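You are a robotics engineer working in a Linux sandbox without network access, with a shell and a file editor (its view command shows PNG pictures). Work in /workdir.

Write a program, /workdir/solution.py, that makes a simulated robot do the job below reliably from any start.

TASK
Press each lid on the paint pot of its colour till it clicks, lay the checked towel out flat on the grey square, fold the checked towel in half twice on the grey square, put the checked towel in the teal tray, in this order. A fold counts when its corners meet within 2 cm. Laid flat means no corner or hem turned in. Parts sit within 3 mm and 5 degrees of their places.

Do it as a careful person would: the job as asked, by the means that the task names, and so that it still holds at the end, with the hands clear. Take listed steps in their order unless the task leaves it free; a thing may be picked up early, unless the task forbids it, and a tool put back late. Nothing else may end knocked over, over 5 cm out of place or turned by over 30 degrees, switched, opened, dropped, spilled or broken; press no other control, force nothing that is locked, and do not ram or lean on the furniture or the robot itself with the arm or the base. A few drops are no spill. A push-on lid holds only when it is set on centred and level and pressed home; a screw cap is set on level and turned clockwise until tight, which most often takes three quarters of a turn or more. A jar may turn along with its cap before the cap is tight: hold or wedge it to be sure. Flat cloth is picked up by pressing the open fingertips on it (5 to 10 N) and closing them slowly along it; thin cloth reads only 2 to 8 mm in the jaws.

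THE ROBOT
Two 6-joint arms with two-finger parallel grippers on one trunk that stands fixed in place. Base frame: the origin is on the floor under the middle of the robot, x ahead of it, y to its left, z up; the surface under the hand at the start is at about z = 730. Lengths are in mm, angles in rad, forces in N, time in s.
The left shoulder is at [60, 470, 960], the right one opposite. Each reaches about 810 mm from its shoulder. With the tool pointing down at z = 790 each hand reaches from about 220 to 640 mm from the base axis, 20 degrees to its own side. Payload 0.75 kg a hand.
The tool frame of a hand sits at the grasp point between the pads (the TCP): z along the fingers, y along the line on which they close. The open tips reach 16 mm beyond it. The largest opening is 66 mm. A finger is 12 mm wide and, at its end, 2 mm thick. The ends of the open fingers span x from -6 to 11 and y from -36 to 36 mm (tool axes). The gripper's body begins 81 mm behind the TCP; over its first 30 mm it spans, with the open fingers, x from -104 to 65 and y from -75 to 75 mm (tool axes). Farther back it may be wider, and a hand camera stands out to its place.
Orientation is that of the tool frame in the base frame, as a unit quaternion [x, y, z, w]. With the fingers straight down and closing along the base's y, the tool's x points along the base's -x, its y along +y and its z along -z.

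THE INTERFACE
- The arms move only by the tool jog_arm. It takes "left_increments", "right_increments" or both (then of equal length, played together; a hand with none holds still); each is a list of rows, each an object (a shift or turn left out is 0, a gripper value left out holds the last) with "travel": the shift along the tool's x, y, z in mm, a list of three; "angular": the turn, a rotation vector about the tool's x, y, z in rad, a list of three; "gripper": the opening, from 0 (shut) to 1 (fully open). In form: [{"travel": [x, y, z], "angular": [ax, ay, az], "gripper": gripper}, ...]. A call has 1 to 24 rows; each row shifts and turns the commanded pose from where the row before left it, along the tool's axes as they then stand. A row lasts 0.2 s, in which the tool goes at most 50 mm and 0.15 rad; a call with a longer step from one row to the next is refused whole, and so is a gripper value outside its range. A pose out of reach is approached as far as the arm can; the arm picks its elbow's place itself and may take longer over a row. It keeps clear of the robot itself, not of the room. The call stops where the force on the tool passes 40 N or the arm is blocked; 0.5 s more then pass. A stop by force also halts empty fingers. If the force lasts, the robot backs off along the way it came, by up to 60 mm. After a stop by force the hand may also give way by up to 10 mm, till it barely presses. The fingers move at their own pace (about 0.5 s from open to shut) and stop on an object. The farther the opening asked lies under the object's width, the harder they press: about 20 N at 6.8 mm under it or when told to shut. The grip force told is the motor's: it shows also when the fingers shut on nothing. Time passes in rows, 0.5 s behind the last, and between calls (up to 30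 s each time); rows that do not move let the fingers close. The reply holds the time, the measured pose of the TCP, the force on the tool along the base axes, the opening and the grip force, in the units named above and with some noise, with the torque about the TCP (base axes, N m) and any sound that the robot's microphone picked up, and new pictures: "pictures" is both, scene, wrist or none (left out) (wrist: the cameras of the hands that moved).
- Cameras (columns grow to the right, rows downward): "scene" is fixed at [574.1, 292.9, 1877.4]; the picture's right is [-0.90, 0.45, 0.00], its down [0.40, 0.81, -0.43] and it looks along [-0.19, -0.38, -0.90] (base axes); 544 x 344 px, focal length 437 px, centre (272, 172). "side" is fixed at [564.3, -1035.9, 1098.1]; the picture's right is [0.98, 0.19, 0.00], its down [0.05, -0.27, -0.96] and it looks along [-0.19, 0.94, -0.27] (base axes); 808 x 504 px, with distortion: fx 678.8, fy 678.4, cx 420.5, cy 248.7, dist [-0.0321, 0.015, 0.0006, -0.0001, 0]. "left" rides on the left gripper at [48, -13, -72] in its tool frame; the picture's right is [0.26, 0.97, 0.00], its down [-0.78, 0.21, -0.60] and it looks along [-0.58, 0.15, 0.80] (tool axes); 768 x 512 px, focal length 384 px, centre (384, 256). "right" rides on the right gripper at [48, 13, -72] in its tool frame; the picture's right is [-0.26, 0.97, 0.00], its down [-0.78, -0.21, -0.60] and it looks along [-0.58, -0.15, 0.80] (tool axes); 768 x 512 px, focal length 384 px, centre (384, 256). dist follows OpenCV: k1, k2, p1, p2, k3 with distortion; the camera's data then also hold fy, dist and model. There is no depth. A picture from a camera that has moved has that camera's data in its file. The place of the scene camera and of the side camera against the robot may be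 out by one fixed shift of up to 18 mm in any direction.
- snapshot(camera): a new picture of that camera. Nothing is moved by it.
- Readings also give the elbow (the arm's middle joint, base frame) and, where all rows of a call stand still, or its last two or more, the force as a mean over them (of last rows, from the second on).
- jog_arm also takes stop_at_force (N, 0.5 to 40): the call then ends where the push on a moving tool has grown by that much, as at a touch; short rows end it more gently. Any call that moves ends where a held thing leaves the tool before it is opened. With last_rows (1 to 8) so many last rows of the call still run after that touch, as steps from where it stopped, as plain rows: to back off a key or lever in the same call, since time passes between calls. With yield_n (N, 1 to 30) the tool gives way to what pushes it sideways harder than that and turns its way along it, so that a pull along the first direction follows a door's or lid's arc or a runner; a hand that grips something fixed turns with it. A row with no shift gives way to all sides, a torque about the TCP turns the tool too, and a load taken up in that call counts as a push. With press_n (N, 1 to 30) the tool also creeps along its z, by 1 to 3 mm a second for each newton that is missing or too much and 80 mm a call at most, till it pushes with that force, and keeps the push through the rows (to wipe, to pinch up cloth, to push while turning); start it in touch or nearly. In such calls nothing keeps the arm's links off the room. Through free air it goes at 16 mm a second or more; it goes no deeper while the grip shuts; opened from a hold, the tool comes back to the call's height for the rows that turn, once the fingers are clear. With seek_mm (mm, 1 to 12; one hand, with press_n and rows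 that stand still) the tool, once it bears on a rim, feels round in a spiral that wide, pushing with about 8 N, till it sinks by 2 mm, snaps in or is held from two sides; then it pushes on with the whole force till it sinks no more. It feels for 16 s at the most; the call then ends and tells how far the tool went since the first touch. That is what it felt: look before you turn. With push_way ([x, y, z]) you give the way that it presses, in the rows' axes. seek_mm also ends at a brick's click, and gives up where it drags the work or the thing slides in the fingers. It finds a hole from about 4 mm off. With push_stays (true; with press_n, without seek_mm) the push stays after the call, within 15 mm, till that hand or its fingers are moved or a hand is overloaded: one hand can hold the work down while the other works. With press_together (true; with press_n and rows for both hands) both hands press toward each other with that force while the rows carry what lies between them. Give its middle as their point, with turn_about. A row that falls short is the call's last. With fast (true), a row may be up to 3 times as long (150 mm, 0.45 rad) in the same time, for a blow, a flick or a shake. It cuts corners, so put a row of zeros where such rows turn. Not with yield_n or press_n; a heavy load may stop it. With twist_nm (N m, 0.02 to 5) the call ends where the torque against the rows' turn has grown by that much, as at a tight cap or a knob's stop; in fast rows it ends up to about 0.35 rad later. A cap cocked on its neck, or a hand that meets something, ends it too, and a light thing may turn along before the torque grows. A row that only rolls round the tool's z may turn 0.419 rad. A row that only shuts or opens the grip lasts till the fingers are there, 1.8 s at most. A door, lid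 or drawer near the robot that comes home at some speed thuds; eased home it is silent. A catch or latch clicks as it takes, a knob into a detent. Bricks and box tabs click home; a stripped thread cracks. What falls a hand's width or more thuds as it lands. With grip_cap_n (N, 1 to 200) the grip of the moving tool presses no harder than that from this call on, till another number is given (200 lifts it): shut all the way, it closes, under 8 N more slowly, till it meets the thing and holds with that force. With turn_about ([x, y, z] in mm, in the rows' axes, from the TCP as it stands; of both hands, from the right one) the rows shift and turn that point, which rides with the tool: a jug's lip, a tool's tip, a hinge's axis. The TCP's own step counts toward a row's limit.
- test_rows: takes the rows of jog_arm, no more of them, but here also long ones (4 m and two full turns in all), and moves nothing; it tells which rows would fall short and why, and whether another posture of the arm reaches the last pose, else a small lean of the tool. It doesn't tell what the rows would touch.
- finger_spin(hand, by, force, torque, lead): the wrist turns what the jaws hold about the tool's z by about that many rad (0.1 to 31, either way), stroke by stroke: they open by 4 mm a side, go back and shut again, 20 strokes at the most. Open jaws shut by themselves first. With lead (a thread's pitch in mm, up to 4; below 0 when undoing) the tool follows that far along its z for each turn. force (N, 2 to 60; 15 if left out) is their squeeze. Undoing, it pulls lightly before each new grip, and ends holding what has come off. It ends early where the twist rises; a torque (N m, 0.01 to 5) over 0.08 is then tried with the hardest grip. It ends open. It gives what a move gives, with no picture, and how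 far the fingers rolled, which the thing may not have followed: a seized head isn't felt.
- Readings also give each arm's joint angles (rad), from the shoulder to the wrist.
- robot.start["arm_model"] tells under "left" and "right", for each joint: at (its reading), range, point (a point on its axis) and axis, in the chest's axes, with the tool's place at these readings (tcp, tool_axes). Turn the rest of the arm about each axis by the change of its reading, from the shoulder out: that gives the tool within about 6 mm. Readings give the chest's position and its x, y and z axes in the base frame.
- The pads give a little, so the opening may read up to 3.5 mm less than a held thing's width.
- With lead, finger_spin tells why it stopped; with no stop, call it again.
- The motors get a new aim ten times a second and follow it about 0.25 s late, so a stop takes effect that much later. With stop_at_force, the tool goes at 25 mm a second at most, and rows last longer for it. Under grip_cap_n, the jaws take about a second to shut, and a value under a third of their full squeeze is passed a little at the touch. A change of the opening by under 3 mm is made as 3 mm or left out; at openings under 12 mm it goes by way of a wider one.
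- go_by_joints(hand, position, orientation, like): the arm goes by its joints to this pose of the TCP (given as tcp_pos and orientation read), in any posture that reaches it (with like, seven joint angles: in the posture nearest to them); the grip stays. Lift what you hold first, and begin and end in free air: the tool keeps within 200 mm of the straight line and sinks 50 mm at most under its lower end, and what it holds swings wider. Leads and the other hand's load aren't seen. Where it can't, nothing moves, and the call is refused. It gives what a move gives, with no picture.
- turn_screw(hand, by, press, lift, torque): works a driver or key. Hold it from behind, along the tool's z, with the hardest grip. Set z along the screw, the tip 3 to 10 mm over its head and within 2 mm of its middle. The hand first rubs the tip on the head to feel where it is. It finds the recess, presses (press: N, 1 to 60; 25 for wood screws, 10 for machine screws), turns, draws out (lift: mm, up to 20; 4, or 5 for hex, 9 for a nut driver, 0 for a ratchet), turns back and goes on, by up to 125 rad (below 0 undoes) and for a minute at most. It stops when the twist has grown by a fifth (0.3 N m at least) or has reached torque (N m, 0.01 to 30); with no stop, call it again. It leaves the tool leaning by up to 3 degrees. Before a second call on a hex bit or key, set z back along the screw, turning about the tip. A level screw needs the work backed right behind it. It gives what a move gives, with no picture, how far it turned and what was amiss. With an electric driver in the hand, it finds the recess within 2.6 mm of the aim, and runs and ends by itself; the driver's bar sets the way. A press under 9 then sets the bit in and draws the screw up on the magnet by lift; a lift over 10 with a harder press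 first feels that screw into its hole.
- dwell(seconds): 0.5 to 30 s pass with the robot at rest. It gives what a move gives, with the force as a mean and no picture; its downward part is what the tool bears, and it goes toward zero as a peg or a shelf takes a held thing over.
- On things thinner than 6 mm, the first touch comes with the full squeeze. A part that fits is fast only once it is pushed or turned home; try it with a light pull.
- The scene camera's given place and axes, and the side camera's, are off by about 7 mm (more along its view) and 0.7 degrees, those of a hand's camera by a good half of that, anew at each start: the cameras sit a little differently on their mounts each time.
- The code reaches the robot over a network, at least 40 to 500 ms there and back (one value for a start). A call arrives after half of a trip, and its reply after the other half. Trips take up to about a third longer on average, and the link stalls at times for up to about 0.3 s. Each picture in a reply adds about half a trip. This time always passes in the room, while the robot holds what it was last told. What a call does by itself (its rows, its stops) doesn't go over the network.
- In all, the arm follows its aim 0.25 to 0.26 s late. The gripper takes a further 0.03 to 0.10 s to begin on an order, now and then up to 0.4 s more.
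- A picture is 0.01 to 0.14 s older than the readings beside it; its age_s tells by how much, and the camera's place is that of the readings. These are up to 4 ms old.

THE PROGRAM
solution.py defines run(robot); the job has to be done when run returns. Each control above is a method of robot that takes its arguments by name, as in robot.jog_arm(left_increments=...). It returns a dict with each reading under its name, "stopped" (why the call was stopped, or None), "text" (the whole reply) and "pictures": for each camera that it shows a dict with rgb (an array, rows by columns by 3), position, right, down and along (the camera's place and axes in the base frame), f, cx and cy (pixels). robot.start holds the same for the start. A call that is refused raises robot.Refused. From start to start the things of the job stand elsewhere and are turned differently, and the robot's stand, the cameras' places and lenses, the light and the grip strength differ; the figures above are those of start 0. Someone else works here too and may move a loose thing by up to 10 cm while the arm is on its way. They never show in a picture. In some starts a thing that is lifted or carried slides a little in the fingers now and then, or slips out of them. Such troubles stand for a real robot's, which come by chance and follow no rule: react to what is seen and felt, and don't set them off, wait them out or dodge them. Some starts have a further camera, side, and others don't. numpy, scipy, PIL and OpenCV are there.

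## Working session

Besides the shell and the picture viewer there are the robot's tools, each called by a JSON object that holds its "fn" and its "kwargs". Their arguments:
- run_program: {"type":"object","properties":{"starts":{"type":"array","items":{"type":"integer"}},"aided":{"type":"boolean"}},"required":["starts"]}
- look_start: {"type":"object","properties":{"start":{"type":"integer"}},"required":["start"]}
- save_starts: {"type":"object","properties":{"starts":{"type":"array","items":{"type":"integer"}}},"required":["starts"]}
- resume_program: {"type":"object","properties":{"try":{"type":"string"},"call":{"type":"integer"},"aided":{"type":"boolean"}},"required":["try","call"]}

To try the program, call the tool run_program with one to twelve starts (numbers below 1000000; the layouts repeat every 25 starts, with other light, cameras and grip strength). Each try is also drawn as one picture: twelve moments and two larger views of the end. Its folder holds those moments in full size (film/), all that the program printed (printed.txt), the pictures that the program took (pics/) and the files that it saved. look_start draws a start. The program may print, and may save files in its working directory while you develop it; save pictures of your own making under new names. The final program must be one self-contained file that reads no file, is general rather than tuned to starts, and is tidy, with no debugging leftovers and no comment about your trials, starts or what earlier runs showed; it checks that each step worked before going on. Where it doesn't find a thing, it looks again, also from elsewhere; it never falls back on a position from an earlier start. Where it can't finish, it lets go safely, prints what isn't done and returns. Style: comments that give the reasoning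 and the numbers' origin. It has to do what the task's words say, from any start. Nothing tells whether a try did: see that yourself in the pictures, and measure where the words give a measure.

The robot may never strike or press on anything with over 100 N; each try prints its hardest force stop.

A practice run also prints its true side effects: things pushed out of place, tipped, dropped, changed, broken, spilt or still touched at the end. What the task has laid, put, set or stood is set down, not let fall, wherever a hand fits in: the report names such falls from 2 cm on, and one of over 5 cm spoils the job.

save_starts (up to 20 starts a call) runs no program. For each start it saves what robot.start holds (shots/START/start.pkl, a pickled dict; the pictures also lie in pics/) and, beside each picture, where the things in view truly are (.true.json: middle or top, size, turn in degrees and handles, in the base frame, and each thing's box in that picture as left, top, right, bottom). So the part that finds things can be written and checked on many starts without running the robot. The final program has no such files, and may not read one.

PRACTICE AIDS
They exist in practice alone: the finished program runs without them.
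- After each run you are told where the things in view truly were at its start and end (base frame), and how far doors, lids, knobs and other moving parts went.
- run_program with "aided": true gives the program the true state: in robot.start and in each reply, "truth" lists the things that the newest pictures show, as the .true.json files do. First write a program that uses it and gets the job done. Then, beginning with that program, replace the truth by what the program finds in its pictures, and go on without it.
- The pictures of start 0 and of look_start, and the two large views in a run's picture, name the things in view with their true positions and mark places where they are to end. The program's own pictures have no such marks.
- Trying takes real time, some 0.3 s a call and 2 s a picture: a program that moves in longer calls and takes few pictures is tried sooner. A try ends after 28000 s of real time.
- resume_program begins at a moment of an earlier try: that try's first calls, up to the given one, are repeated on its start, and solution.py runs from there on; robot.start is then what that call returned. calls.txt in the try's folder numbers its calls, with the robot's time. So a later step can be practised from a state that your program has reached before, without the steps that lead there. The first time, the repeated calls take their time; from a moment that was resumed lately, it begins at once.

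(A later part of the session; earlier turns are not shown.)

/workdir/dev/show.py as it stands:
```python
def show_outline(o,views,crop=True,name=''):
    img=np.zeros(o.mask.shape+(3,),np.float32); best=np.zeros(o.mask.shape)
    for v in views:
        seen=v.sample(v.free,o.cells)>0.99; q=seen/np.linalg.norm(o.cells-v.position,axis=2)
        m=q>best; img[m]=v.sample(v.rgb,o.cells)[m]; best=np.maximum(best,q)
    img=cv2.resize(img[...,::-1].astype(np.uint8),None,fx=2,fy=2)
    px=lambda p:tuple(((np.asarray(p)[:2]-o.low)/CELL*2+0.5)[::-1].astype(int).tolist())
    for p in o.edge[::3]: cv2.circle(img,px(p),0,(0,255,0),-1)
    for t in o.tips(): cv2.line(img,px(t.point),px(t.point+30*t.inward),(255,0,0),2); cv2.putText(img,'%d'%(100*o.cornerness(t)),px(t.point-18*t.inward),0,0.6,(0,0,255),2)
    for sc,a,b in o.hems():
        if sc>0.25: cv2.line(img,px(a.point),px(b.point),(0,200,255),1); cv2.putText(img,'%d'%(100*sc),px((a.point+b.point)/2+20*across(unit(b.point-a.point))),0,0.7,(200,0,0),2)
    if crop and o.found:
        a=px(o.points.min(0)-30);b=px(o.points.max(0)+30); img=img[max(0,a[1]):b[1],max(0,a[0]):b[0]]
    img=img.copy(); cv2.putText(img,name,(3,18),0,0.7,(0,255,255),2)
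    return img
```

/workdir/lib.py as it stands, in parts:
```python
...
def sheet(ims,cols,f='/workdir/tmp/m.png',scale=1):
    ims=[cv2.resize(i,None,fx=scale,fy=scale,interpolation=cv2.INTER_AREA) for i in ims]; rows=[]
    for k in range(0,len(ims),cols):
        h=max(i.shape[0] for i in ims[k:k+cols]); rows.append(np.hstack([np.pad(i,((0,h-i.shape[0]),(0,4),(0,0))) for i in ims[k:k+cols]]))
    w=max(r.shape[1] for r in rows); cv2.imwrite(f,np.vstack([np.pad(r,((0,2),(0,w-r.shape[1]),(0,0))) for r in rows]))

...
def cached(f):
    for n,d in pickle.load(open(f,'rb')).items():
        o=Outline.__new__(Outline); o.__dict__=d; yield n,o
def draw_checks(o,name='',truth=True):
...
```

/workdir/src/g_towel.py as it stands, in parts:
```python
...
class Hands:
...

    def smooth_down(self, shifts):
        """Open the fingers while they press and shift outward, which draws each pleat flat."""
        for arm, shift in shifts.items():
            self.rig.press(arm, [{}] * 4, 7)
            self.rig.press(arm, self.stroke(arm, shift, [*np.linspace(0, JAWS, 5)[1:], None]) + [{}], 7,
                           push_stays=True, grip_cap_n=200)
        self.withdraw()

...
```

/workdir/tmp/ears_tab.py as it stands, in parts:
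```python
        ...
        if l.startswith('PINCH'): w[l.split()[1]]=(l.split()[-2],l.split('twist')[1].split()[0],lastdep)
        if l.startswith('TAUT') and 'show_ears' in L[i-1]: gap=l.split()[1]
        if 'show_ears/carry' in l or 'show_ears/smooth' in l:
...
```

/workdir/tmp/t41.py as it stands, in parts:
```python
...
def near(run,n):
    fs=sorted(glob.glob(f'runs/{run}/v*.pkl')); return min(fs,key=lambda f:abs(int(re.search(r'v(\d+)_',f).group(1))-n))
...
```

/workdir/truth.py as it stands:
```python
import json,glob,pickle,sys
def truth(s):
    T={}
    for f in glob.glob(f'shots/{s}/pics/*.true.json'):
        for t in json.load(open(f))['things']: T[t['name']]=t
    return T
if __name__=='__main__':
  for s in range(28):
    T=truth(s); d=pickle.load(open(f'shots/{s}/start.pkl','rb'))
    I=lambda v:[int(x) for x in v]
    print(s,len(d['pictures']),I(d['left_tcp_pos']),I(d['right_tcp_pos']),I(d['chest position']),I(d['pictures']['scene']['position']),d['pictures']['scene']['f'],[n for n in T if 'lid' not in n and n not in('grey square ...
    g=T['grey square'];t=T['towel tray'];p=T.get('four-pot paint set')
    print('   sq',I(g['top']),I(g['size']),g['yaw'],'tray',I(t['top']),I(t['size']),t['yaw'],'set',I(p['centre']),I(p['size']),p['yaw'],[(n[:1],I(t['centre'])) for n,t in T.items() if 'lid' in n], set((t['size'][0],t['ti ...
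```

```bash
cd /workdir && cat src/c_square.py src/d_lidsee.py src/e_lids.py; cat lg.sh hemsheet.py mont.py ed.py tmp/ck1.py tmp/cache74.py tmp/cache74b.py
```

```text
# ---------------------------------------------------------------- the grey square and calibration

def rim_score(image, seen):
    """For each cell, how well the square's rim fits with its near right corner there.

    The square is blue-grey and the counter around it half as bright again.
    The image has cells of 2 mm.
    """
    level = np.log(cv2.GaussianBlur(image, (0, 0), 0.8).mean(2) + 5)
    colour = np.log(cv2.GaussianBlur(image / white_of(image[seen]), (0, 0), 1.5) + 0.02)
    blue, green = colour[..., 2] - colour[..., 0], colour[..., 1] - colour[..., 0]
    grey = seen & (blue > 0.06) & (blue < 0.45) & (green < 0.25)
    size = (SQUARE / 2).astype(int)
    score = np.zeros(level.shape)
    for axis, inward in ((0, 1), (1, 1), (1, -1)):  # the far rim lies in the wall's shadow
        inner, outer = (np.roll(level, -k * inward, axis) for k in (3, -3))
        rim = np.roll(grey, -3 * inward, axis) & np.roll(seen, 3 * inward, axis) & (outer - inner > 0.25)
        length = size[1 - axis]
        total = ndimage.uniform_filter1d(rim.astype(float), length, 1 - axis, mode="constant",
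                                         origin=-(length // 2)) * length
        score += total if inward > 0 else ndimage.shift(total, (0, -size[1]), order=0)
    return cv2.GaussianBlur(score, (0, 0), 1.5)


def find_square(view):
    """The square's near right corner in a picture of the whole counter, or None."""
    low = vec(50, -500)
    score = rim_score(*view.from_above(low, (900, 900), 2.0))
    best = np.unravel_index(np.argmax(score), score.shape)
    return low + 2.0 * np.array(best) if score[best] > 80 else None


def grid_points(view, corner):
    """Points on the square's faint grid lines, and the lines' directions, in pixels."""
    pixels = view.pixels()
    rays = view.rays(pixels)
    place = view.on_plane(pixels, TABLE) - corner
    usable = view.free & np.all((place > 0) & (place < SQUARE), 2)
    usable &= rays[..., 2] < -0.35 * np.linalg.norm(rays, axis=2)  # too flat a view blurs the lines
    smooth = cv2.GaussianBlur(view.rgb.astype(np.float32), (0, 0), 2) + 3
    blue, level = np.log(smooth[..., 2] / smooth[..., 0]), np.log(smooth.mean(2))
    if usable.sum() < 5000:
        return np.zeros((0, 2)), np.zeros((0, 2))
    sample = usable & (blue >= np.percentile(blue[usable], 70))  # the towel is never the bluer of the two
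    usable &= (abs(blue - np.median(blue[sample])) < 0.09) & (abs(level - np.median(level[sample])) < 0.4)
    usable = cv2.erode(cv2.morphologyEx(usable.astype(np.uint8), cv2.MORPH_CLOSE, np.ones((5, 5))),
                       np.ones((11, 11))) > 0
    if usable.sum() < 3000:
        return np.zeros((0, 2)), np.zeros((0, 2))

    # A bright line is a crest: curved down across itself, with no slope at its middle.
    light = cv2.GaussianBlur(np.log(view.rgb.astype(np.float32).mean(2) + 5), (0, 0), 1.3)
    du, dv = (cv2.Sobel(light, -1, *order) / 8 for order in ((1, 0), (0, 1)))
    uu, uv, vv = (cv2.Sobel(d, -1, *order) / 8 for d, order in ((du, (1, 0)), (du, (0, 1)), (dv, (0, 1))))
    crest = np.maximum(np.hypot((uu - vv) / 2, uv) - (uu + vv) / 2, 0)
    angle = 0.5 * np.arctan2(cv2.GaussianBlur(-uv * crest, (0, 0), 2.5),
                             cv2.GaussianBlur((vv - uu) / 2 * crest, (0, 0), 2.5))
    nu, nv = np.cos(angle), np.sin(angle)
    bend = -(uu * nu * nu + 2 * uv * nu * nv + vv * nv * nv)
    offset = (du * nu + dv * nv) / np.maximum(bend, 1e-9)
    on_line = usable & (bend > 3.7 * np.median(abs(uu[usable]))) & (abs(offset) < 0.6)  # 2.5 times the grain
    _, labels, stats, _ = cv2.connectedComponentsWithStats(on_line.astype(np.uint8))
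    on_line &= (stats[:, 2:4].max(1) >= 10)[labels]
    normal = np.column_stack([nu[on_line], nv[on_line]])
    points = pixels[on_line] + offset[on_line, None] * normal
    every = max(1, len(points) // 1500)
    return points[::every], (normal[:, ::-1] * (-1, 1))[::every]


def grid_pose(view, corner, search):
    """The camera's pose as the grid shows it, or None; with search, from a guess that is degrees off.

    The grid repeats, so the position is the one nearest to the view's own.
    """
    points, along = grid_points(view, corner)
    if len(points) < 300:
        return None

    def spread(rays, spin):  # where rays meet the table, per mm of the camera's height
        rays = rays @ turn(spin).T
        return rays[:, :2] / -rays[:, 2:]

    rays, still = view.rays(points), np.zeros(3)
    height = view.position[2] - TABLE
    way = spread(view.rays(points + along), still) - spread(rays, still)
    which = np.arange(len(points)), (abs(way[:, 0]) > abs(way[:, 1])).astype(int)  # the coordinate a line fixes
    if min(np.bincount(which[1], minlength=2)) < 80:
        return None
    pixel = height * np.linalg.norm(spread(view.rays(points + along[:, ::-1] * (1, -1)), still)
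                                    - spread(rays, still), axis=1)
    guess = np.r_[still, height, view.position[:2] - corner - GRID_START]
    if search:
        # The right turn and height make the lines periodic, wherever they lie.
        best, heights, fixed = 0.0, height + np.arange(-16, 17, max(2.0, 0.02 * height)), which[1][::4]
        angles = np.radians(np.arange(-10.5, 11, 1.5))
        for spin in np.stack(np.meshgrid(angles, angles, angles), -1).reshape(-1, 3):
            lines = spread(rays[::4], spin)[np.arange(len(fixed)), fixed]
            waves = np.exp((2j * np.pi / GRID * np.outer(heights, lines)).astype(np.complex64))
            sums = np.column_stack([waves[:, fixed == k].sum(1) for k in (0, 1)])
            strength = abs(sums).sum(1)
            if strength.max() > best:
                best, k = strength.max(), strength.argmax()
                guess = np.r_[spin, heights[k], -np.angle(sums[k]) * GRID / (2 * np.pi)]

    def misses(x):
        return wrap((spread(rays, x[:3]) * x[3] + x[4:])[which], GRID) / pixel

    for tolerance in (4.0, 1.5, 0.6):
        guess = least_squares(misses, guess, loss="cauchy", f_scale=tolerance, x_scale=[0.01] * 3 + [1] * 3).x
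    if np.mean(abs(misses(guess)) < 1) < 0.75:
        return None
    xy = view.position[:2] + wrap(guess[4:] + corner + GRID_START - view.position[:2], GRID)
    return at(xy, TABLE + guess[3]), turn(guess[:3]) @ view.axes


def count_squares(view, corner):
    """How many mm of whole grid squares a view's position is out by, told by the square's rim; or None."""
    low = corner - 160
    score = rim_score(*view.from_above(low, corner + SQUARE + 160, 2.0))
    steps = [vec(i, j) * GRID for i in range(-2, 3) for j in range(-2, 3)]
    scores = [score[tuple(((corner + s - low) / 2).round().astype(int))] for s in steps]
    second, best = np.argsort(scores)[-2:]
    return steps[best] if scores[best] > scores[second] + 12 else None


def calibrate(rig):
    """Find the square, then both arms' errors from their cameras' views of its grid.

    The poses differ in stretch, height, lean and roll, so that each joint's error shows by itself.
    """
    rig.corner = find_square(View(rig.robot.start["pictures"]["scene"]))
    if rig.corner is None:
        rig.move({rig.left: rig.left.reaching(vec(300, 470, 1050))})
        rig.corner = find_square(rig.overview())
    rig.scene_corner = rig.corner
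    if rig.corner is None:
        rig.corner = find_square(rig.look(rig.left))
    if rig.corner is None:
        raise Unfinished("the grey square is not to be seen")
    tours = {  # from the square's corner: x, y, height; then yaw and extra lean
        rig.left: [(110, 200, 250, -90, 0), (220, 140, 70, -40, 15), (300, 300, 80, -130, 0),
                   (110, 250, 70, 20, 0), (150, 400, 260, -20, -20)],
        rig.right: [(90, -60, 230, 80, 0), (120, 50, 110, 10, 0), (230, 20, 140, 140, 0),
                    (110, -170, 280, 75, 20), (200, -160, 190, 95, 0)]}
    for arm, tour in tours.items():
        for x, y, height, yaw, lean in tour + tour[:3]:
            if len(arm.sightings) == len(tour):
                break
            tip = at(rig.corner + (x, y), TABLE + height)
            rig.move({arm: (tip, tool(yaw, arm.lean_for(tip) + lean, arm.bearing(tip)))}, width=OPEN)
            view = rig.look(arm)
            found = grid_pose(view, rig.corner, search=len(arm.sightings) < 3)
            if found is None:
                continue
            if not arm.sightings:
                view.position, view.axes = found
                slip = count_squares(view, rig.corner)
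                if slip is None:
                    continue
                found = view.position - at(slip, 0), view.axes
                if arm is rig.left:  # this arm tells better than the scene camera where the square is
                    moved = (arm.camera(view.reading)[0] - found[0])[:2]
                    rig.corner, found = rig.corner + moved, (found[0] + at(moved, 0), found[1])
            arm.calibrate(view.reading, *found)
            say('cal', arm.name, rig.corner, np.degrees(arm.error[:9]), arm.error[9:], 'pred', view.position - found[0], np.degrees(rotvec(view.axes @ found[1].T)))
        if len(arm.sightings) < 3:
            raise Unfinished("the %s hand's camera does not make out the square's grid" % arm.name)


# ---------------------------------------------------------------- seeing lids and pots

LID_RADIUS, LID_HEIGHT = 17.0, 11.0
RIM_RADIUS, RIM_Z, POT_PITCH = 13.5, 771.0, 54.0  # the middle of a pot's white rim; the pots' spacing
# Hue, and the least chroma as a share of white, in the order in which the pots stand.
# Glare pales a lid but keeps both. Wood has the orange's hue with a chroma of 0.3.
PAINTS = {"blue": (221, 0.17), "yellow": (49, 0.22), "purple": (265, 0.13), "orange": (23, 0.38)}


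def circle(count):
    angles = np.linspace(0, 360, count, endpoint=False)
    return np.column_stack([*heading(angles), 0 * angles])


def hue_chroma(rgb, white):
    hsv = cv2.cvtColor(np.atleast_3d(rgb / white).astype(np.float32), cv2.COLOR_RGB2HSV)
    return hsv[..., 0], hsv[..., 1] * hsv[..., 2]


def paint_strength(view, colour):
    """Each pixel's chroma where it has this paint's hue; 1 is the least that a lid has."""
    hue, chroma = hue_chroma(cv2.GaussianBlur(view.rgb.astype(np.float32), (0, 0), 0.8), view.white)
    own_hue, least = PAINTS[colour]
    return chroma / least * np.clip((17 - abs(wrap(hue - own_hue))) / 6, 0, 1)


def fit_lid(view, colour, top, up=UP, loose=np.eye(3)[:2]):
    """Refine a lid's top centre on its outline, moving it along the loose directions only.

    Also gives the share of the outline that was found.
    """
    strength = np.sqrt(paint_strength(view, colour) + 0.5)  # the root lets a dim side count like a bright top
    outward = circle(72) @ turn(np.cross(UP, up)).T
    for reach in (7.0, 4.0, 2.0, 1.5):
        rim = top + LID_RADIUS * outward
        # Where the side faces the camera, the outline is the lid's lower edge.
        rim -= LID_HEIGHT * np.outer(np.sum(outward * (view.position - rim), 1) > 0, up)
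        steps = np.arange(-reach - 1, reach + 1.01, 0.125)
        probes = rim[:, None] + steps[:, None] * outward[:, None]
        profile, free = view.sample(strength, probes), view.sample(view.free, probes) > 0.99
        drop = (profile[:, :-16] - profile[:, 16:] + profile[:, 4:-12] - profile[:, 12:-4]) / 2
        drop *= free[:, :-16] & free[:, 16:]
        best = drop.argmax(1)
        found = (drop.max(1) > 0.15) & (best > 0) & (best < drop.shape[1] - 1)
        if found.sum() < 10:
            return top, 0.0
        rays = (rim - view.position)[found]
        # How far the outline moves outward for a shift of the lid.
        gain = outward[found] - np.outer(np.sum(outward[found] * rays, 1) / (rays @ up), up)
        gain, offset = gain @ loose.T, steps[best[found] + 8]
        shift = least_squares(lambda x: np.r_[gain @ x - offset, 0.1 * x], np.zeros(len(loose)),
                              loss="cauchy", f_scale=reach / 3).x
        top = top + shift @ loose
    return top, np.sum(abs(gain @ shift - offset) < 1.2) / len(outward)


def find_lid(view, colour, area, pot):
    """The top centre of the lid of this colour on the counter, between the area's corners; or None."""
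    cells = view.cells(*area, 2.0, TABLE + LID_HEIGHT)
    mask = (view.sample(paint_strength(view, colour), cells) > 1) & (view.sample(view.free, cells) > 0.99)
    labels, count = ndimage.label(mask)
    best, best_share = None, 0.3  # the towel may hide more than half of a lid
    for k in 1 + np.flatnonzero(np.bincount(labels.ravel(), minlength=count + 1)[1:] > 60):
        top = cells[labels == k].mean(0)
        if pot is not None and min(norm(view.on_plane(view.project(top), z) - pot[:2]) for z in (750, 760, 770)) < 18:
            continue
        top, share = fit_lid(view, colour, top)
        if share > best_share:
            best, best_share = top, share
    return best


def rim_likeness(view, centres):
    """How much of a white rim, brighter than what lies inside and outside it, shows around each centre."""
    pale = np.log((view.rgb / view.white).min(2) + 0.1).astype(np.float32)
    free = view.free.astype(np.float32)
    inside, outside = 0.0, 0.0
    for way in circle(24):
        inner, rim, outer = (view.sample(pale, centres + (RIM_RADIUS + d) * way) for d in (-2.3, 0, 2.3))
        seen = (view.sample(free, centres + RIM_RADIUS * way) > 0.99) / 24
        inside = inside + seen * np.clip((rim - inner) / 0.4, -0.5, 1)
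        outside = outside + seen * np.clip((rim - outer) / 0.15, -0.5, 1)
    return np.sqrt(np.maximum(inside, 0) * np.maximum(outside, 0))


def find_pots(view, area):
    """The rim centres of the open pots between the area's corners, by the colour of their paint."""
    centres = view.cells(*area, 1.0, RIM_Z)
    score = rim_likeness(view, centres)
    pots = {}
    for peak in centres[(score == ndimage.maximum_filter(score, 25)) & (score > 0.55)]:
        paint = view.sample(view.rgb, peak + 6 * circle(12)).mean(1, keepdims=True)
        hue, chroma = (value.item() for value in hue_chroma(paint, view.white))
        near = view.cells(peak - 1.5, peak + 1.5, 0.1, RIM_Z)
        fine = ndimage.gaussian_filter(rim_likeness(view, near), 3)
        for colour, (own_hue, least) in PAINTS.items():
            if abs(wrap(hue - own_hue)) < 14 and chroma > least / 2:
                pots[colour] = near[np.unravel_index(fine.argmax(), fine.shape)]
    return pots

# ---------------------------------------------------------------- putting the lids on

SEATED = RIM_Z + 4.5  # the top of a lid that is home
LENS = vec(48, 0, -88)  # the hand camera from the fingertips, in tool axes
# Where the right hand looks for lids and pots: x and y from the square's corner, height, yaw.
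LOOKOUTS = [(230, -230, 300, -80), (230, -370, 300, -80), (120, -300, 280, 0), (280, -300, 280, 0),
            (230, -80, 300, -80), (280, -100, 280, 0), (100, -330, 200, -40), (280, -400, 200, 60)]


class Lids:
    """The right hand puts the four lids on."""

    def __init__(self, rig, towel):
        self.rig, self.arm, self.towel = rig, rig.right, towel
        self.area = rig.corner + (-25, -490), rig.corner + (WALL, 30)  # the counter right of the square
        self.lids, self.pots, self.closed = {}, {}, []
        self.source = None  # the hand's pose where it took the lid that it holds

    def run(self):
        for colour in PAINTS:
            for _ in range(6):
                if self.fetch(colour) and self.set_on(colour):
                    break
                self.let_go()
            else:
                raise Unfinished("the %s lid is not on its pot" % colour)
            self.closed.append(colour)

    def look(self):
        view = self.rig.look(self.arm)
        self.pots.update(find_pots(view, self.area))
        return view

    def survey(self, colour):
        """Look around until this colour's lid and pot are both known."""
        for x, y, height, yaw in LOOKOUTS:
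            if colour in self.lids and colour in self.pots:
                break
            self.rig.travel(self.arm, *self.arm.reaching(at(self.rig.corner + (x, y), TABLE + height), yaw))
            view = self.look()
            for other in PAINTS:
                top = None if other in self.closed else find_lid(view, other, self.area, self.pots.get(other))
                if top is not None:
                    self.lids[other] = top
        say('survey', self.lids, self.pots)
        return colour in self.lids and colour in self.pots

    def grasp_axes(self, top, pot, clutter=lambda yaw: 0.0):
        """The most upright hand that has room at a lid and reaches its pot; both tips stay level."""
        tip, options = at(top, TABLE + 4), []
        needed = self.arm.lean_for(pot, stretch=EASY_STRETCH)
        for off in range(-165, 166, 15):
            yaw = self.arm.bearing(top) + off
            for lean in range(-35, 36, 7):
                hull = tip + HULL @ tool(yaw, lean).T
                bumps = sum(norm(point[:2] - other[:2]) < 40 for point in hull[hull[:, 2] < SEATED + 8]
                            for other in self.pots.values())
                cost = abs(off) / 15 + 2 * abs(lean) + 4 * max(0, needed - abs(lean)) + clutter(yaw) + 100 * bumps
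                options.append((cost, tool(yaw, lean)))
        return self.rig.best_axes(self.arm, tip, options)

    def surroundings(self, view, colour, top):
        """A cost for each yaw of what lies where the fingers would come down, and whether the towel is in the way."""
        cells = view.cells(top - 70, top + 70, 1.0, TABLE + 5)
        rgb, seen = view.sample(view.rgb, cells), view.sample(view.free, cells) > 0.99
        own = view.sample(paint_strength(view, colour), cells) > 0.3
        own = ndimage.binary_dilation(own & (np.linalg.norm(cells - top, axis=2) < 30), iterations=4)
        things = (hue_chroma(rgb, view.white)[1] > 0.14) & seen & ~own
        cloth = ndimage.binary_opening(stripes_in(rgb, view.white) & seen & ~own, iterations=2)
        things[0, 0] = cloth[0, 0] = True  # so that a distance is defined on a bare counter too
        # White cloth reaches up to 20 mm past the last stripe.
        to_things, to_cloth = ndimage.distance_transform_edt(~things), ndimage.distance_transform_edt(~cloth) - 20

        def gap(distance, yaw):
            return min(distance[tuple((70 + side * 26 * across(heading(yaw))).astype(int))] for side in (-1, 1))

        def clutter(yaw):
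            return 4 * max(0.0, 20 - min(gap(to_things, yaw), gap(to_cloth, yaw)))

        face = top + np.concatenate([radius * circle(24) for radius in (7, 11, 14)])
        hidden = np.mean(view.sample(paint_strength(view, colour), face) < 0.6) > 0.06
        return clutter, hidden or max(gap(to_cloth, yaw) for yaw in range(0, 180, 15)) < 5

    def fetch(self, colour):
        """Pick a lid up, looking once more from just above it: things get moved."""
        rig, arm = self.rig, self.arm
        if not self.survey(colour):
            self.towel.take_to_square()  # it may hide the lid
            return False
        top = self.lids.pop(colour)
        axes = self.grasp_axes(top, self.pots[colour])
        for attempt in range(3):
            rig.travel(arm, at(top, TABLE + 4) - 48 * axes[:, 2], axes, width=50)
            view = self.look()
            found = find_lid(view, colour, (top[:2] - 120, top[:2] + 120), self.pots[colour])
            say('lid', colour, top, found)
            if found is None:
                return False
            moved, top = norm(found - top), found
            if moved > 15:
                axes = self.grasp_axes(top, self.pots[colour])
                continue
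            clutter, covered = self.surroundings(view, colour, top)
            if covered and self.towel.take_to_square():
                return False
            better = self.grasp_axes(top, self.pots[colour], clutter)
            if attempt == 2 or norm(rotvec(axes.T @ better)) < 0.1:
                break
            axes = better
        else:
            return False
        grasp = at(top, TABLE + 3.5 + 6 * abs(axes[2, 0]))  # a leaning tip's corner lies lower
        for back in (20, 9, 0):
            if rig.move({arm: (grasp - back * axes[:, 2], axes)}, step=10, stop_at_force=14)["stopped"]:
                return False
        rig.grip([arm], 0, grip_cap_n=200)
        tip, axes = arm.pose()
        # The lid's top centre and its upward axis, in tool axes; the jaws centre it along y.
        self.held, self.held_up = axes.T @ (top - tip) * (1, 0, 1), axes.T @ UP
        self.source = tip, axes
        return self.holding()

    def holding(self):
        return abs(self.arm.width - 2 * LID_RADIUS + 1) < 2.5 and self.arm.squeeze > 5

    def let_go(self):
        """After a failure: a lid still in the fingers goes back where it lay."""
        rig, arm = self.rig, self.arm
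        if self.source is not None and self.holding():
            tip, axes = self.source
            rig.travel(arm, tip - 45 * axes[:, 2], axes)
            rig.move({arm: (tip, axes)}, step=8, stop_at_force=10)
        rig.grip([arm], 50)

    def above_pot(self, colour):
        """Take the lid to where its pot shows past it; gives the rim's centre and the hand's axes, or None."""
        rig, arm = self.rig, self.arm
        for _ in range(4):
            pot = self.pots.pop(colour)
            options = []
            for off in range(-165, 166, 15):  # turned about the upright only, the lid stays level
                axes = turn(UP * np.radians(arm.bearing(pot) + off + 90 - bearing(self.source[1][:2, 1])))
                axes = axes @ self.source[1]
                options.append((abs(off) / 15, axes @ turn(np.cross(self.held_up, axes.T @ UP))))
            axes = rig.best_axes(arm, at(pot, SEATED - 7), options)
            # The pot goes on the camera's line of sight that passes just outside the held lid.
            lens, sight = axes @ LENS, axes @ (vec(14, 0, 40) - LENS)
            tip = pot - lens + sight * (40 + lens[2]) / sight[2]
            rig.travel(arm, tip, axes, height=SEATED + 40, step=35)
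            view = self.look()
            if not self.holding():
                self.pots.setdefault(colour, pot)
                return None
            if colour in self.pots and norm(self.pots[colour] - pot) < 12:
                # A lid may have slid in the fingers on the way.
                level = np.array([np.cross(view.hand_axes[:, 1], view.hand_axes @ self.held_up)])
                top, share = fit_lid(view, colour, view.tip + view.hand_axes @ self.held,
                                     view.hand_axes @ self.held_up, level)
                say('pot', pot, self.pots[colour], 'held', self.held, view.hand_axes.T @ (top - view.tip), share)
                if share > 0.25:
                    self.held = view.hand_axes.T @ (top - view.tip)
                return self.pots[colour], axes
            if colour not in self.pots:  # the pots have been moved: search for them with an empty hand
                self.pots.clear()
                return None
        return None

    def set_on(self, colour):
        """Lower the lid over the rim, press till it clicks, let go and look."""
        rig, arm = self.rig, self.arm
        snaps = rig.snaps
        for _ in range(3):
            found = self.above_pot(colour)
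            if found is None:
                return False
            pot, axes = found
            home = at(pot, SEATED) - axes @ self.held
            rig.move({arm: (home + 26 * UP, axes)}, step=10)
            for height in (17, 11, 8):  # the lid's edge meets the rim 6 mm over home
                rig.move({arm: (home + height * UP + at(arm.tip - home, 0) * 0.3, axes)}, step=6)
            rig.move({arm: (home - 6 * UP + at(arm.tip - home, 0) * 0.3, axes)}, step=2.5, stop_at_force=6)
            say('touch', arm.tip - home)
            if abs(arm.tip[2] - home[2]) < 3.5 or rig.snaps > snaps:
                break
        else:
            return False  # it kept landing on the rim
        self.press(snaps, (7, 12, 17))
        rig.move({arm: (arm.tip + 2 * UP, axes)})
        rig.grip([arm], 46)
        for attempt in range(3):
            rig.move({arm: (at(pot, SEATED) - 42 * axes[:, 2], axes)}, step=20, width=46)
            view = self.look()
            top, share = fit_lid(view, colour, at(pot, SEATED))
            say('on pot', top - pot, share, rig.snaps - snaps)
            if colour in find_pots(view, (pot[:2] - 30, pot[:2] + 30)) or share < 0.5 or norm((top - pot)[:2]) > 12:
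                return False
            if rig.snaps > snaps:
                return True
            if attempt < 2:  # it slid in the fingers before it clicked: press on its top
                rig.move({arm: (top + 12 * UP, axes)}, step=10, width=10)
                rig.move({arm: (top - 10 * UP, axes)}, step=3, stop_at_force=5)
                self.press(snaps, (10, 16, 22, 28))
        return False

    def press(self, snaps, forces):
        """Press by steps, since a large step overshoots, and no harder than the click needs."""
        for force in forces:
            if self.rig.snaps == snaps:
                self.rig.press(self.arm, [{}] * 6, force)

#!/bin/bash
# lg.sh RUN regex width
for d in runs/$1_start*; do echo "== ${d#runs/}"; grep -E "${2:-TOWEL|PINCH|STOP|short|SHAPE}" $d/log.txt | sed -e 's/\(\.[0-9]\)[0-9]\{2,\}/\1/g' -e 's/TOWEL//' -e 's/, /,/g' -e 's/run\///' | cut -c1-${3:-150}; done
import sys,glob,re,cv2
from mont import mont
run=sys.argv[1]; starts=sys.argv[2].split(','); lo=float(sys.argv[3]); cols=int(sys.argv[4]); sc=float(sys.argv[5])
fs=[];ls=[]
for s in starts:
    d=f'runs/{run}_start{s}'; last=None
    for l in open(d+'/log.txt'):
        if l.startswith('OUTLINE'): last=int(l.split()[1])
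        if l.startswith('HEMS') and float(l.split()[1])>=lo:
            fs.append(f'{d}/o{last:03d}.png'); ls.append(f's{s} #{last} {l.split()[1]}')
mont(fs,'tmp/m.png',cols,sc,ls); print(len(fs))
import sys,cv2,numpy as np
def mont(files,out,cols=4,scale=1.0,labels=None):
    ims=[cv2.imread(f) if isinstance(f,str) else f for f in files]
    ims=[cv2.resize(i,None,fx=scale,fy=scale,interpolation=cv2.INTER_AREA) for i in ims]
    h=max(i.shape[0] for i in ims);w=max(i.shape[1] for i in ims)
    rows=(len(ims)+cols-1)//cols
    M=np.zeros((rows*h,cols*w,3),np.uint8)
    for k,i in enumerate(ims):
        r,c=divmod(k,cols);M[r*h:r*h+i.shape[0],c*w:c*w+i.shape[1]]=i
        lab=labels[k] if labels else (files[k][-22:] if isinstance(files[k],str) else str(k))
        cv2.putText(M,lab,(c*w+3,r*h+14),0,0.45,(0,255,255),1)
    cv2.imwrite(out,M)
if __name__=='__main__':
    mont(sys.argv[4:],sys.argv[1],int(sys.argv[2]),float(sys.argv[3]))
def sub(path,a,b):
    path='/workdir/'+path; s=open(path).read(); assert s.count(a)==1,(path,a,s.count(a)); open(path,'w').write(s.replace(a,b))
import sys; sys.path.insert(0,'/workdir')
from lib import *
ims=[]; rec=[]
for n,o in cached('tmp/o74.pkl'):
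    if o.C is None: continue
    for c in Checks(o).corners:
        d=np.linalg.norm(o.C[:,:2]-c.point,axis=1); rec.append((c.error,d.min(),len(c.hem)))
    if o.height>400 and o.area>0.44*TOWEL.prod(): ims.append(draw_checks(o,n[3:]))
rec=np.array(rec)
for lo in range(0,11): m=(rec[:,0]>=lo)&(rec[:,0]<lo+1); print(lo,m.sum(),(rec[m,1]<15).sum())
print(len(ims)); sheet(ims[22:],8,scale=0.38)
import sys; sys.path.insert(0,'/workdir')
from lib import *
import re
# cache of merged top views for all outlines at HEMS lines and SHAPE lines, with truth
out={}
for run in ('074',):
  for d in sorted(glob.glob(f'/workdir/runs/{run}*')):
    vs={int(re.search(r'v(\d+)_',f).group(1)):f for f in glob.glob(d+'/v*.pkl')}; looks=[]; C=None; ctx=''
    for l in open(d+'/log.txt'):
        if l.startswith('STATE'): corner=np.array(eval(l.split(' ',2)[2])['corner'])
        if l.startswith('TRAY'): n=[float(x) for x in re.findall(r'-?\d+\.?\d*',l)]; tray=Tray(corner+n[:2],heading(n[2]))
        if ' TOWEL ' in l: C=np.array(eval(re.search(r'\[\[.*?\]\]',l).group(0)))+at(corner,0)
        if '/look ' in l:
            n=int(l.split()[0][1:]); looks=looks+[n] if 'view_of' in l else []
        if l.startswith('OUTLINE') and looks:
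            out[d[14:].replace('_start','s')+':'+l.split()[1]]=dict(files=[vs[n] for n in looks if n in vs],corner=corner,tray=tuple(tray),C=C); looks=[]
pickle.dump(out,open('tmp/idx74.pkl','wb')); print(len(out))
import sys; sys.path.insert(0,'/workdir')
from lib import *
from multiprocessing import Pool
idx=pickle.load(open(sys.argv[1],'rb'))
def one(n):
    o=load_outline(idx[n])
    if not o.found: return n,None
    img=np.zeros(o.mask.shape+(3,),np.uint8); done=np.zeros(o.mask.shape,bool)
    for v in o.views:
        m=v.classes[2]&~done; img[m]=v.sample(v.rgb,o.cells)[m]; done|=m
    a=np.maximum(((o.points.min(0)-45-o.low)/CELL).astype(int),0); b=((o.points.max(0)+45-o.low)/CELL).astype(int); s=np.s_[a[0]:b[0],a[1]:b[1]]
    return n,dict(low=o.low+CELL*a,mask=o.mask[s],seen=o.seen[s],redness=o.redness[s].astype(np.float32),img=img[s],edge=o.edge,area=o.area,C=o.C,corner=o.corner,nviews=len(o.views),height=o.views[0].position[2]-730)
with Pool(2) as p: out={n:d for n,d in p.map(one,list(idx)) if d}
pickle.dump(out,open(sys.argv[2],'wb')); print(len(out))
```

```bash
cd /workdir && cat tmp/ears_tab.py; cat > tmp/ears2.py <<'E'
import sys; sys.path.insert(0,'/workdir')
from lib import *
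import re
C=dict(cached('tmp/o74.pkl')); ims=[]
for d in sorted(glob.glob('runs/074*')):
    want=False
    for l in open(d+'/log.txt'):
        if 'show_ears/smooth_down' in l or ('show_ears' in l and 'smooth_down' in l): want=True
        if l.startswith('OUTLINE') and want:
            n=d[5:].replace('_start','s')+':'+l.split()[1]; want=False
            if n in C: ims.append(draw_checks(C[n],n[3:]))
print(len(ims)); sheet(ims,7,scale=0.5)
E
python3 tmp/ears2.py
```

```text
import glob,re,numpy as np,sys
sys.path.insert(0,'/workdir')
from mont import mont
fs=[];ls=[]
for d in sorted(glob.glob('runs/074_start*')):
    L=open(d+'/log.txt').read().split('\n'); w={}; gap=None; dep={}; want=None
    corner=None
    for i,l in enumerate(L):
        if l.startswith('STATE'): corner=np.array(eval(l.split(' ',2)[2])['corner'])
        if l.startswith('TIP'): lastdep=l.split()[-1]
        if l.startswith('PINCH'): w[l.split()[1]]=(l.split()[-2],l.split('twist')[1].split()[0],lastdep)
        if l.startswith('TAUT') and 'show_ears' in L[i-1]: gap=l.split()[1]
        if 'show_ears/carry' in l or 'show_ears/smooth' in l:
            m=re.search(r'\[(.*?)\]',l)
            if m and 'carry' in l: w['p'+l.split()[2]]=np.array(m.group(1).split(),float)[:2]-corner
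        if 'TOWEL step0' in l and gap:
            C=np.array(eval(re.search(r'\[\[.*?\]\]',l).group(0)))
            dr=np.linalg.norm(C[:,:2]-w['pr'],axis=1); dl=np.linalg.norm(C[:,:2]-w['pl'],axis=1)
            want='%s %s gap %s L%s R%s'%(d[9:].replace('start','s'),l.split()[0],gap,w['left'][0],w['right'][0])
            print(want,w['left'][1:],w['right'][1:],'| R',dr.argmin(),int(dr.min()),'L',dl.argmin(),int(dl.min()),'open',l.split(']]')[1].split()[0],'end',w['pr'].astype(int)); gap=None
        if l.startswith('HEMS') and want: fs.append(f'{d}/o{last:03d}.png'); ls.append(want); want=None
        if l.startswith('OUTLINE'): last=int(l.split()[1])
mont(fs,'tmp/m.png',7,0.42,ls)
31
```

View /workdir/tmp/m.png

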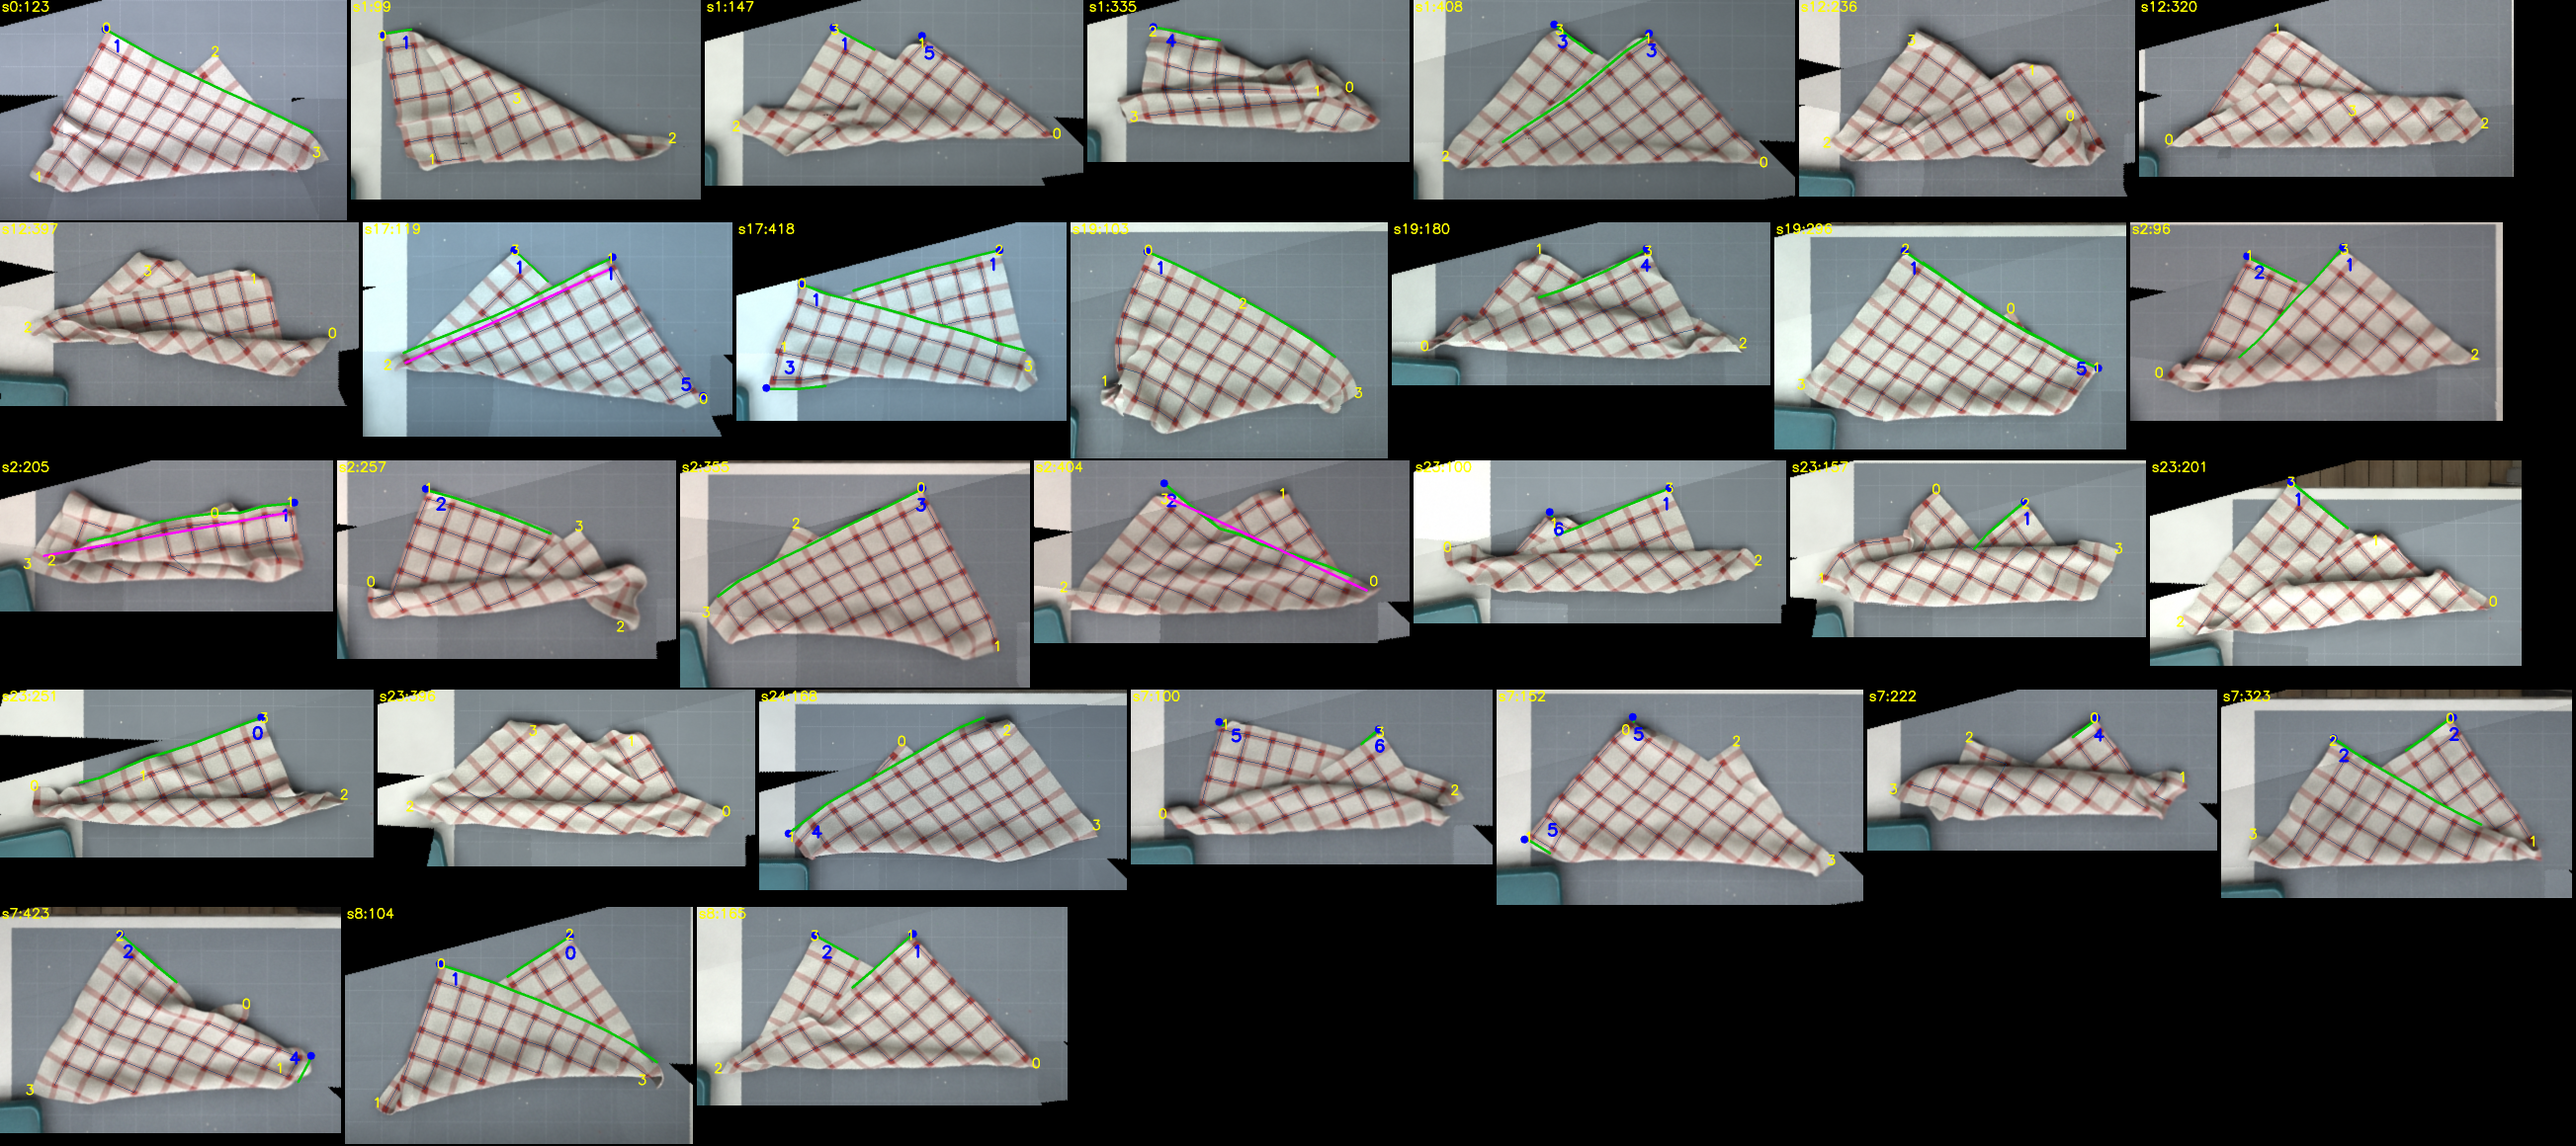

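```bash
cd /workdir && cat > tmp/ears3.py <<'E'
import sys; sys.path.insert(0,'/workdir')
from lib import *
import re
C=dict(cached('tmp/o74.pkl')); ims=[]
for d in sorted(glob.glob('runs/074*')):
    want=False; near=None; prev=''
    for l in open(d+'/log.txt'):
        if 'show_ears' in l and 'smooth_down' in l: want=True
        if l.startswith('OUTLINE'):
            n=d[5:].replace('_start','s')+':'+l.split()[1]
            if want:
                want=False
                if n in C and near in C:
                    a=draw_checks(C[near],near[3:]); b=cv2.resize(draw_checks(C[n],''),None,fx=0.6,fy=0.6)
                    a=a[:330,:420]; a=np.pad(a,((0,330-a.shape[0]),(0,420-a.shape[1]),(0,0))); b=b[:280,:420]; b=np.pad(b,((0,280-b.shape[0]),(0,420-b.shape[1]),(0,0)))
                    ims.append(np.vstack([a,b]))
            last=n
        if l.startswith('PINCH right'): near=last
print(len(ims)); sheet(ims,11,scale=0.5)
E
python3 tmp/ears3.py
```

```text
31
```

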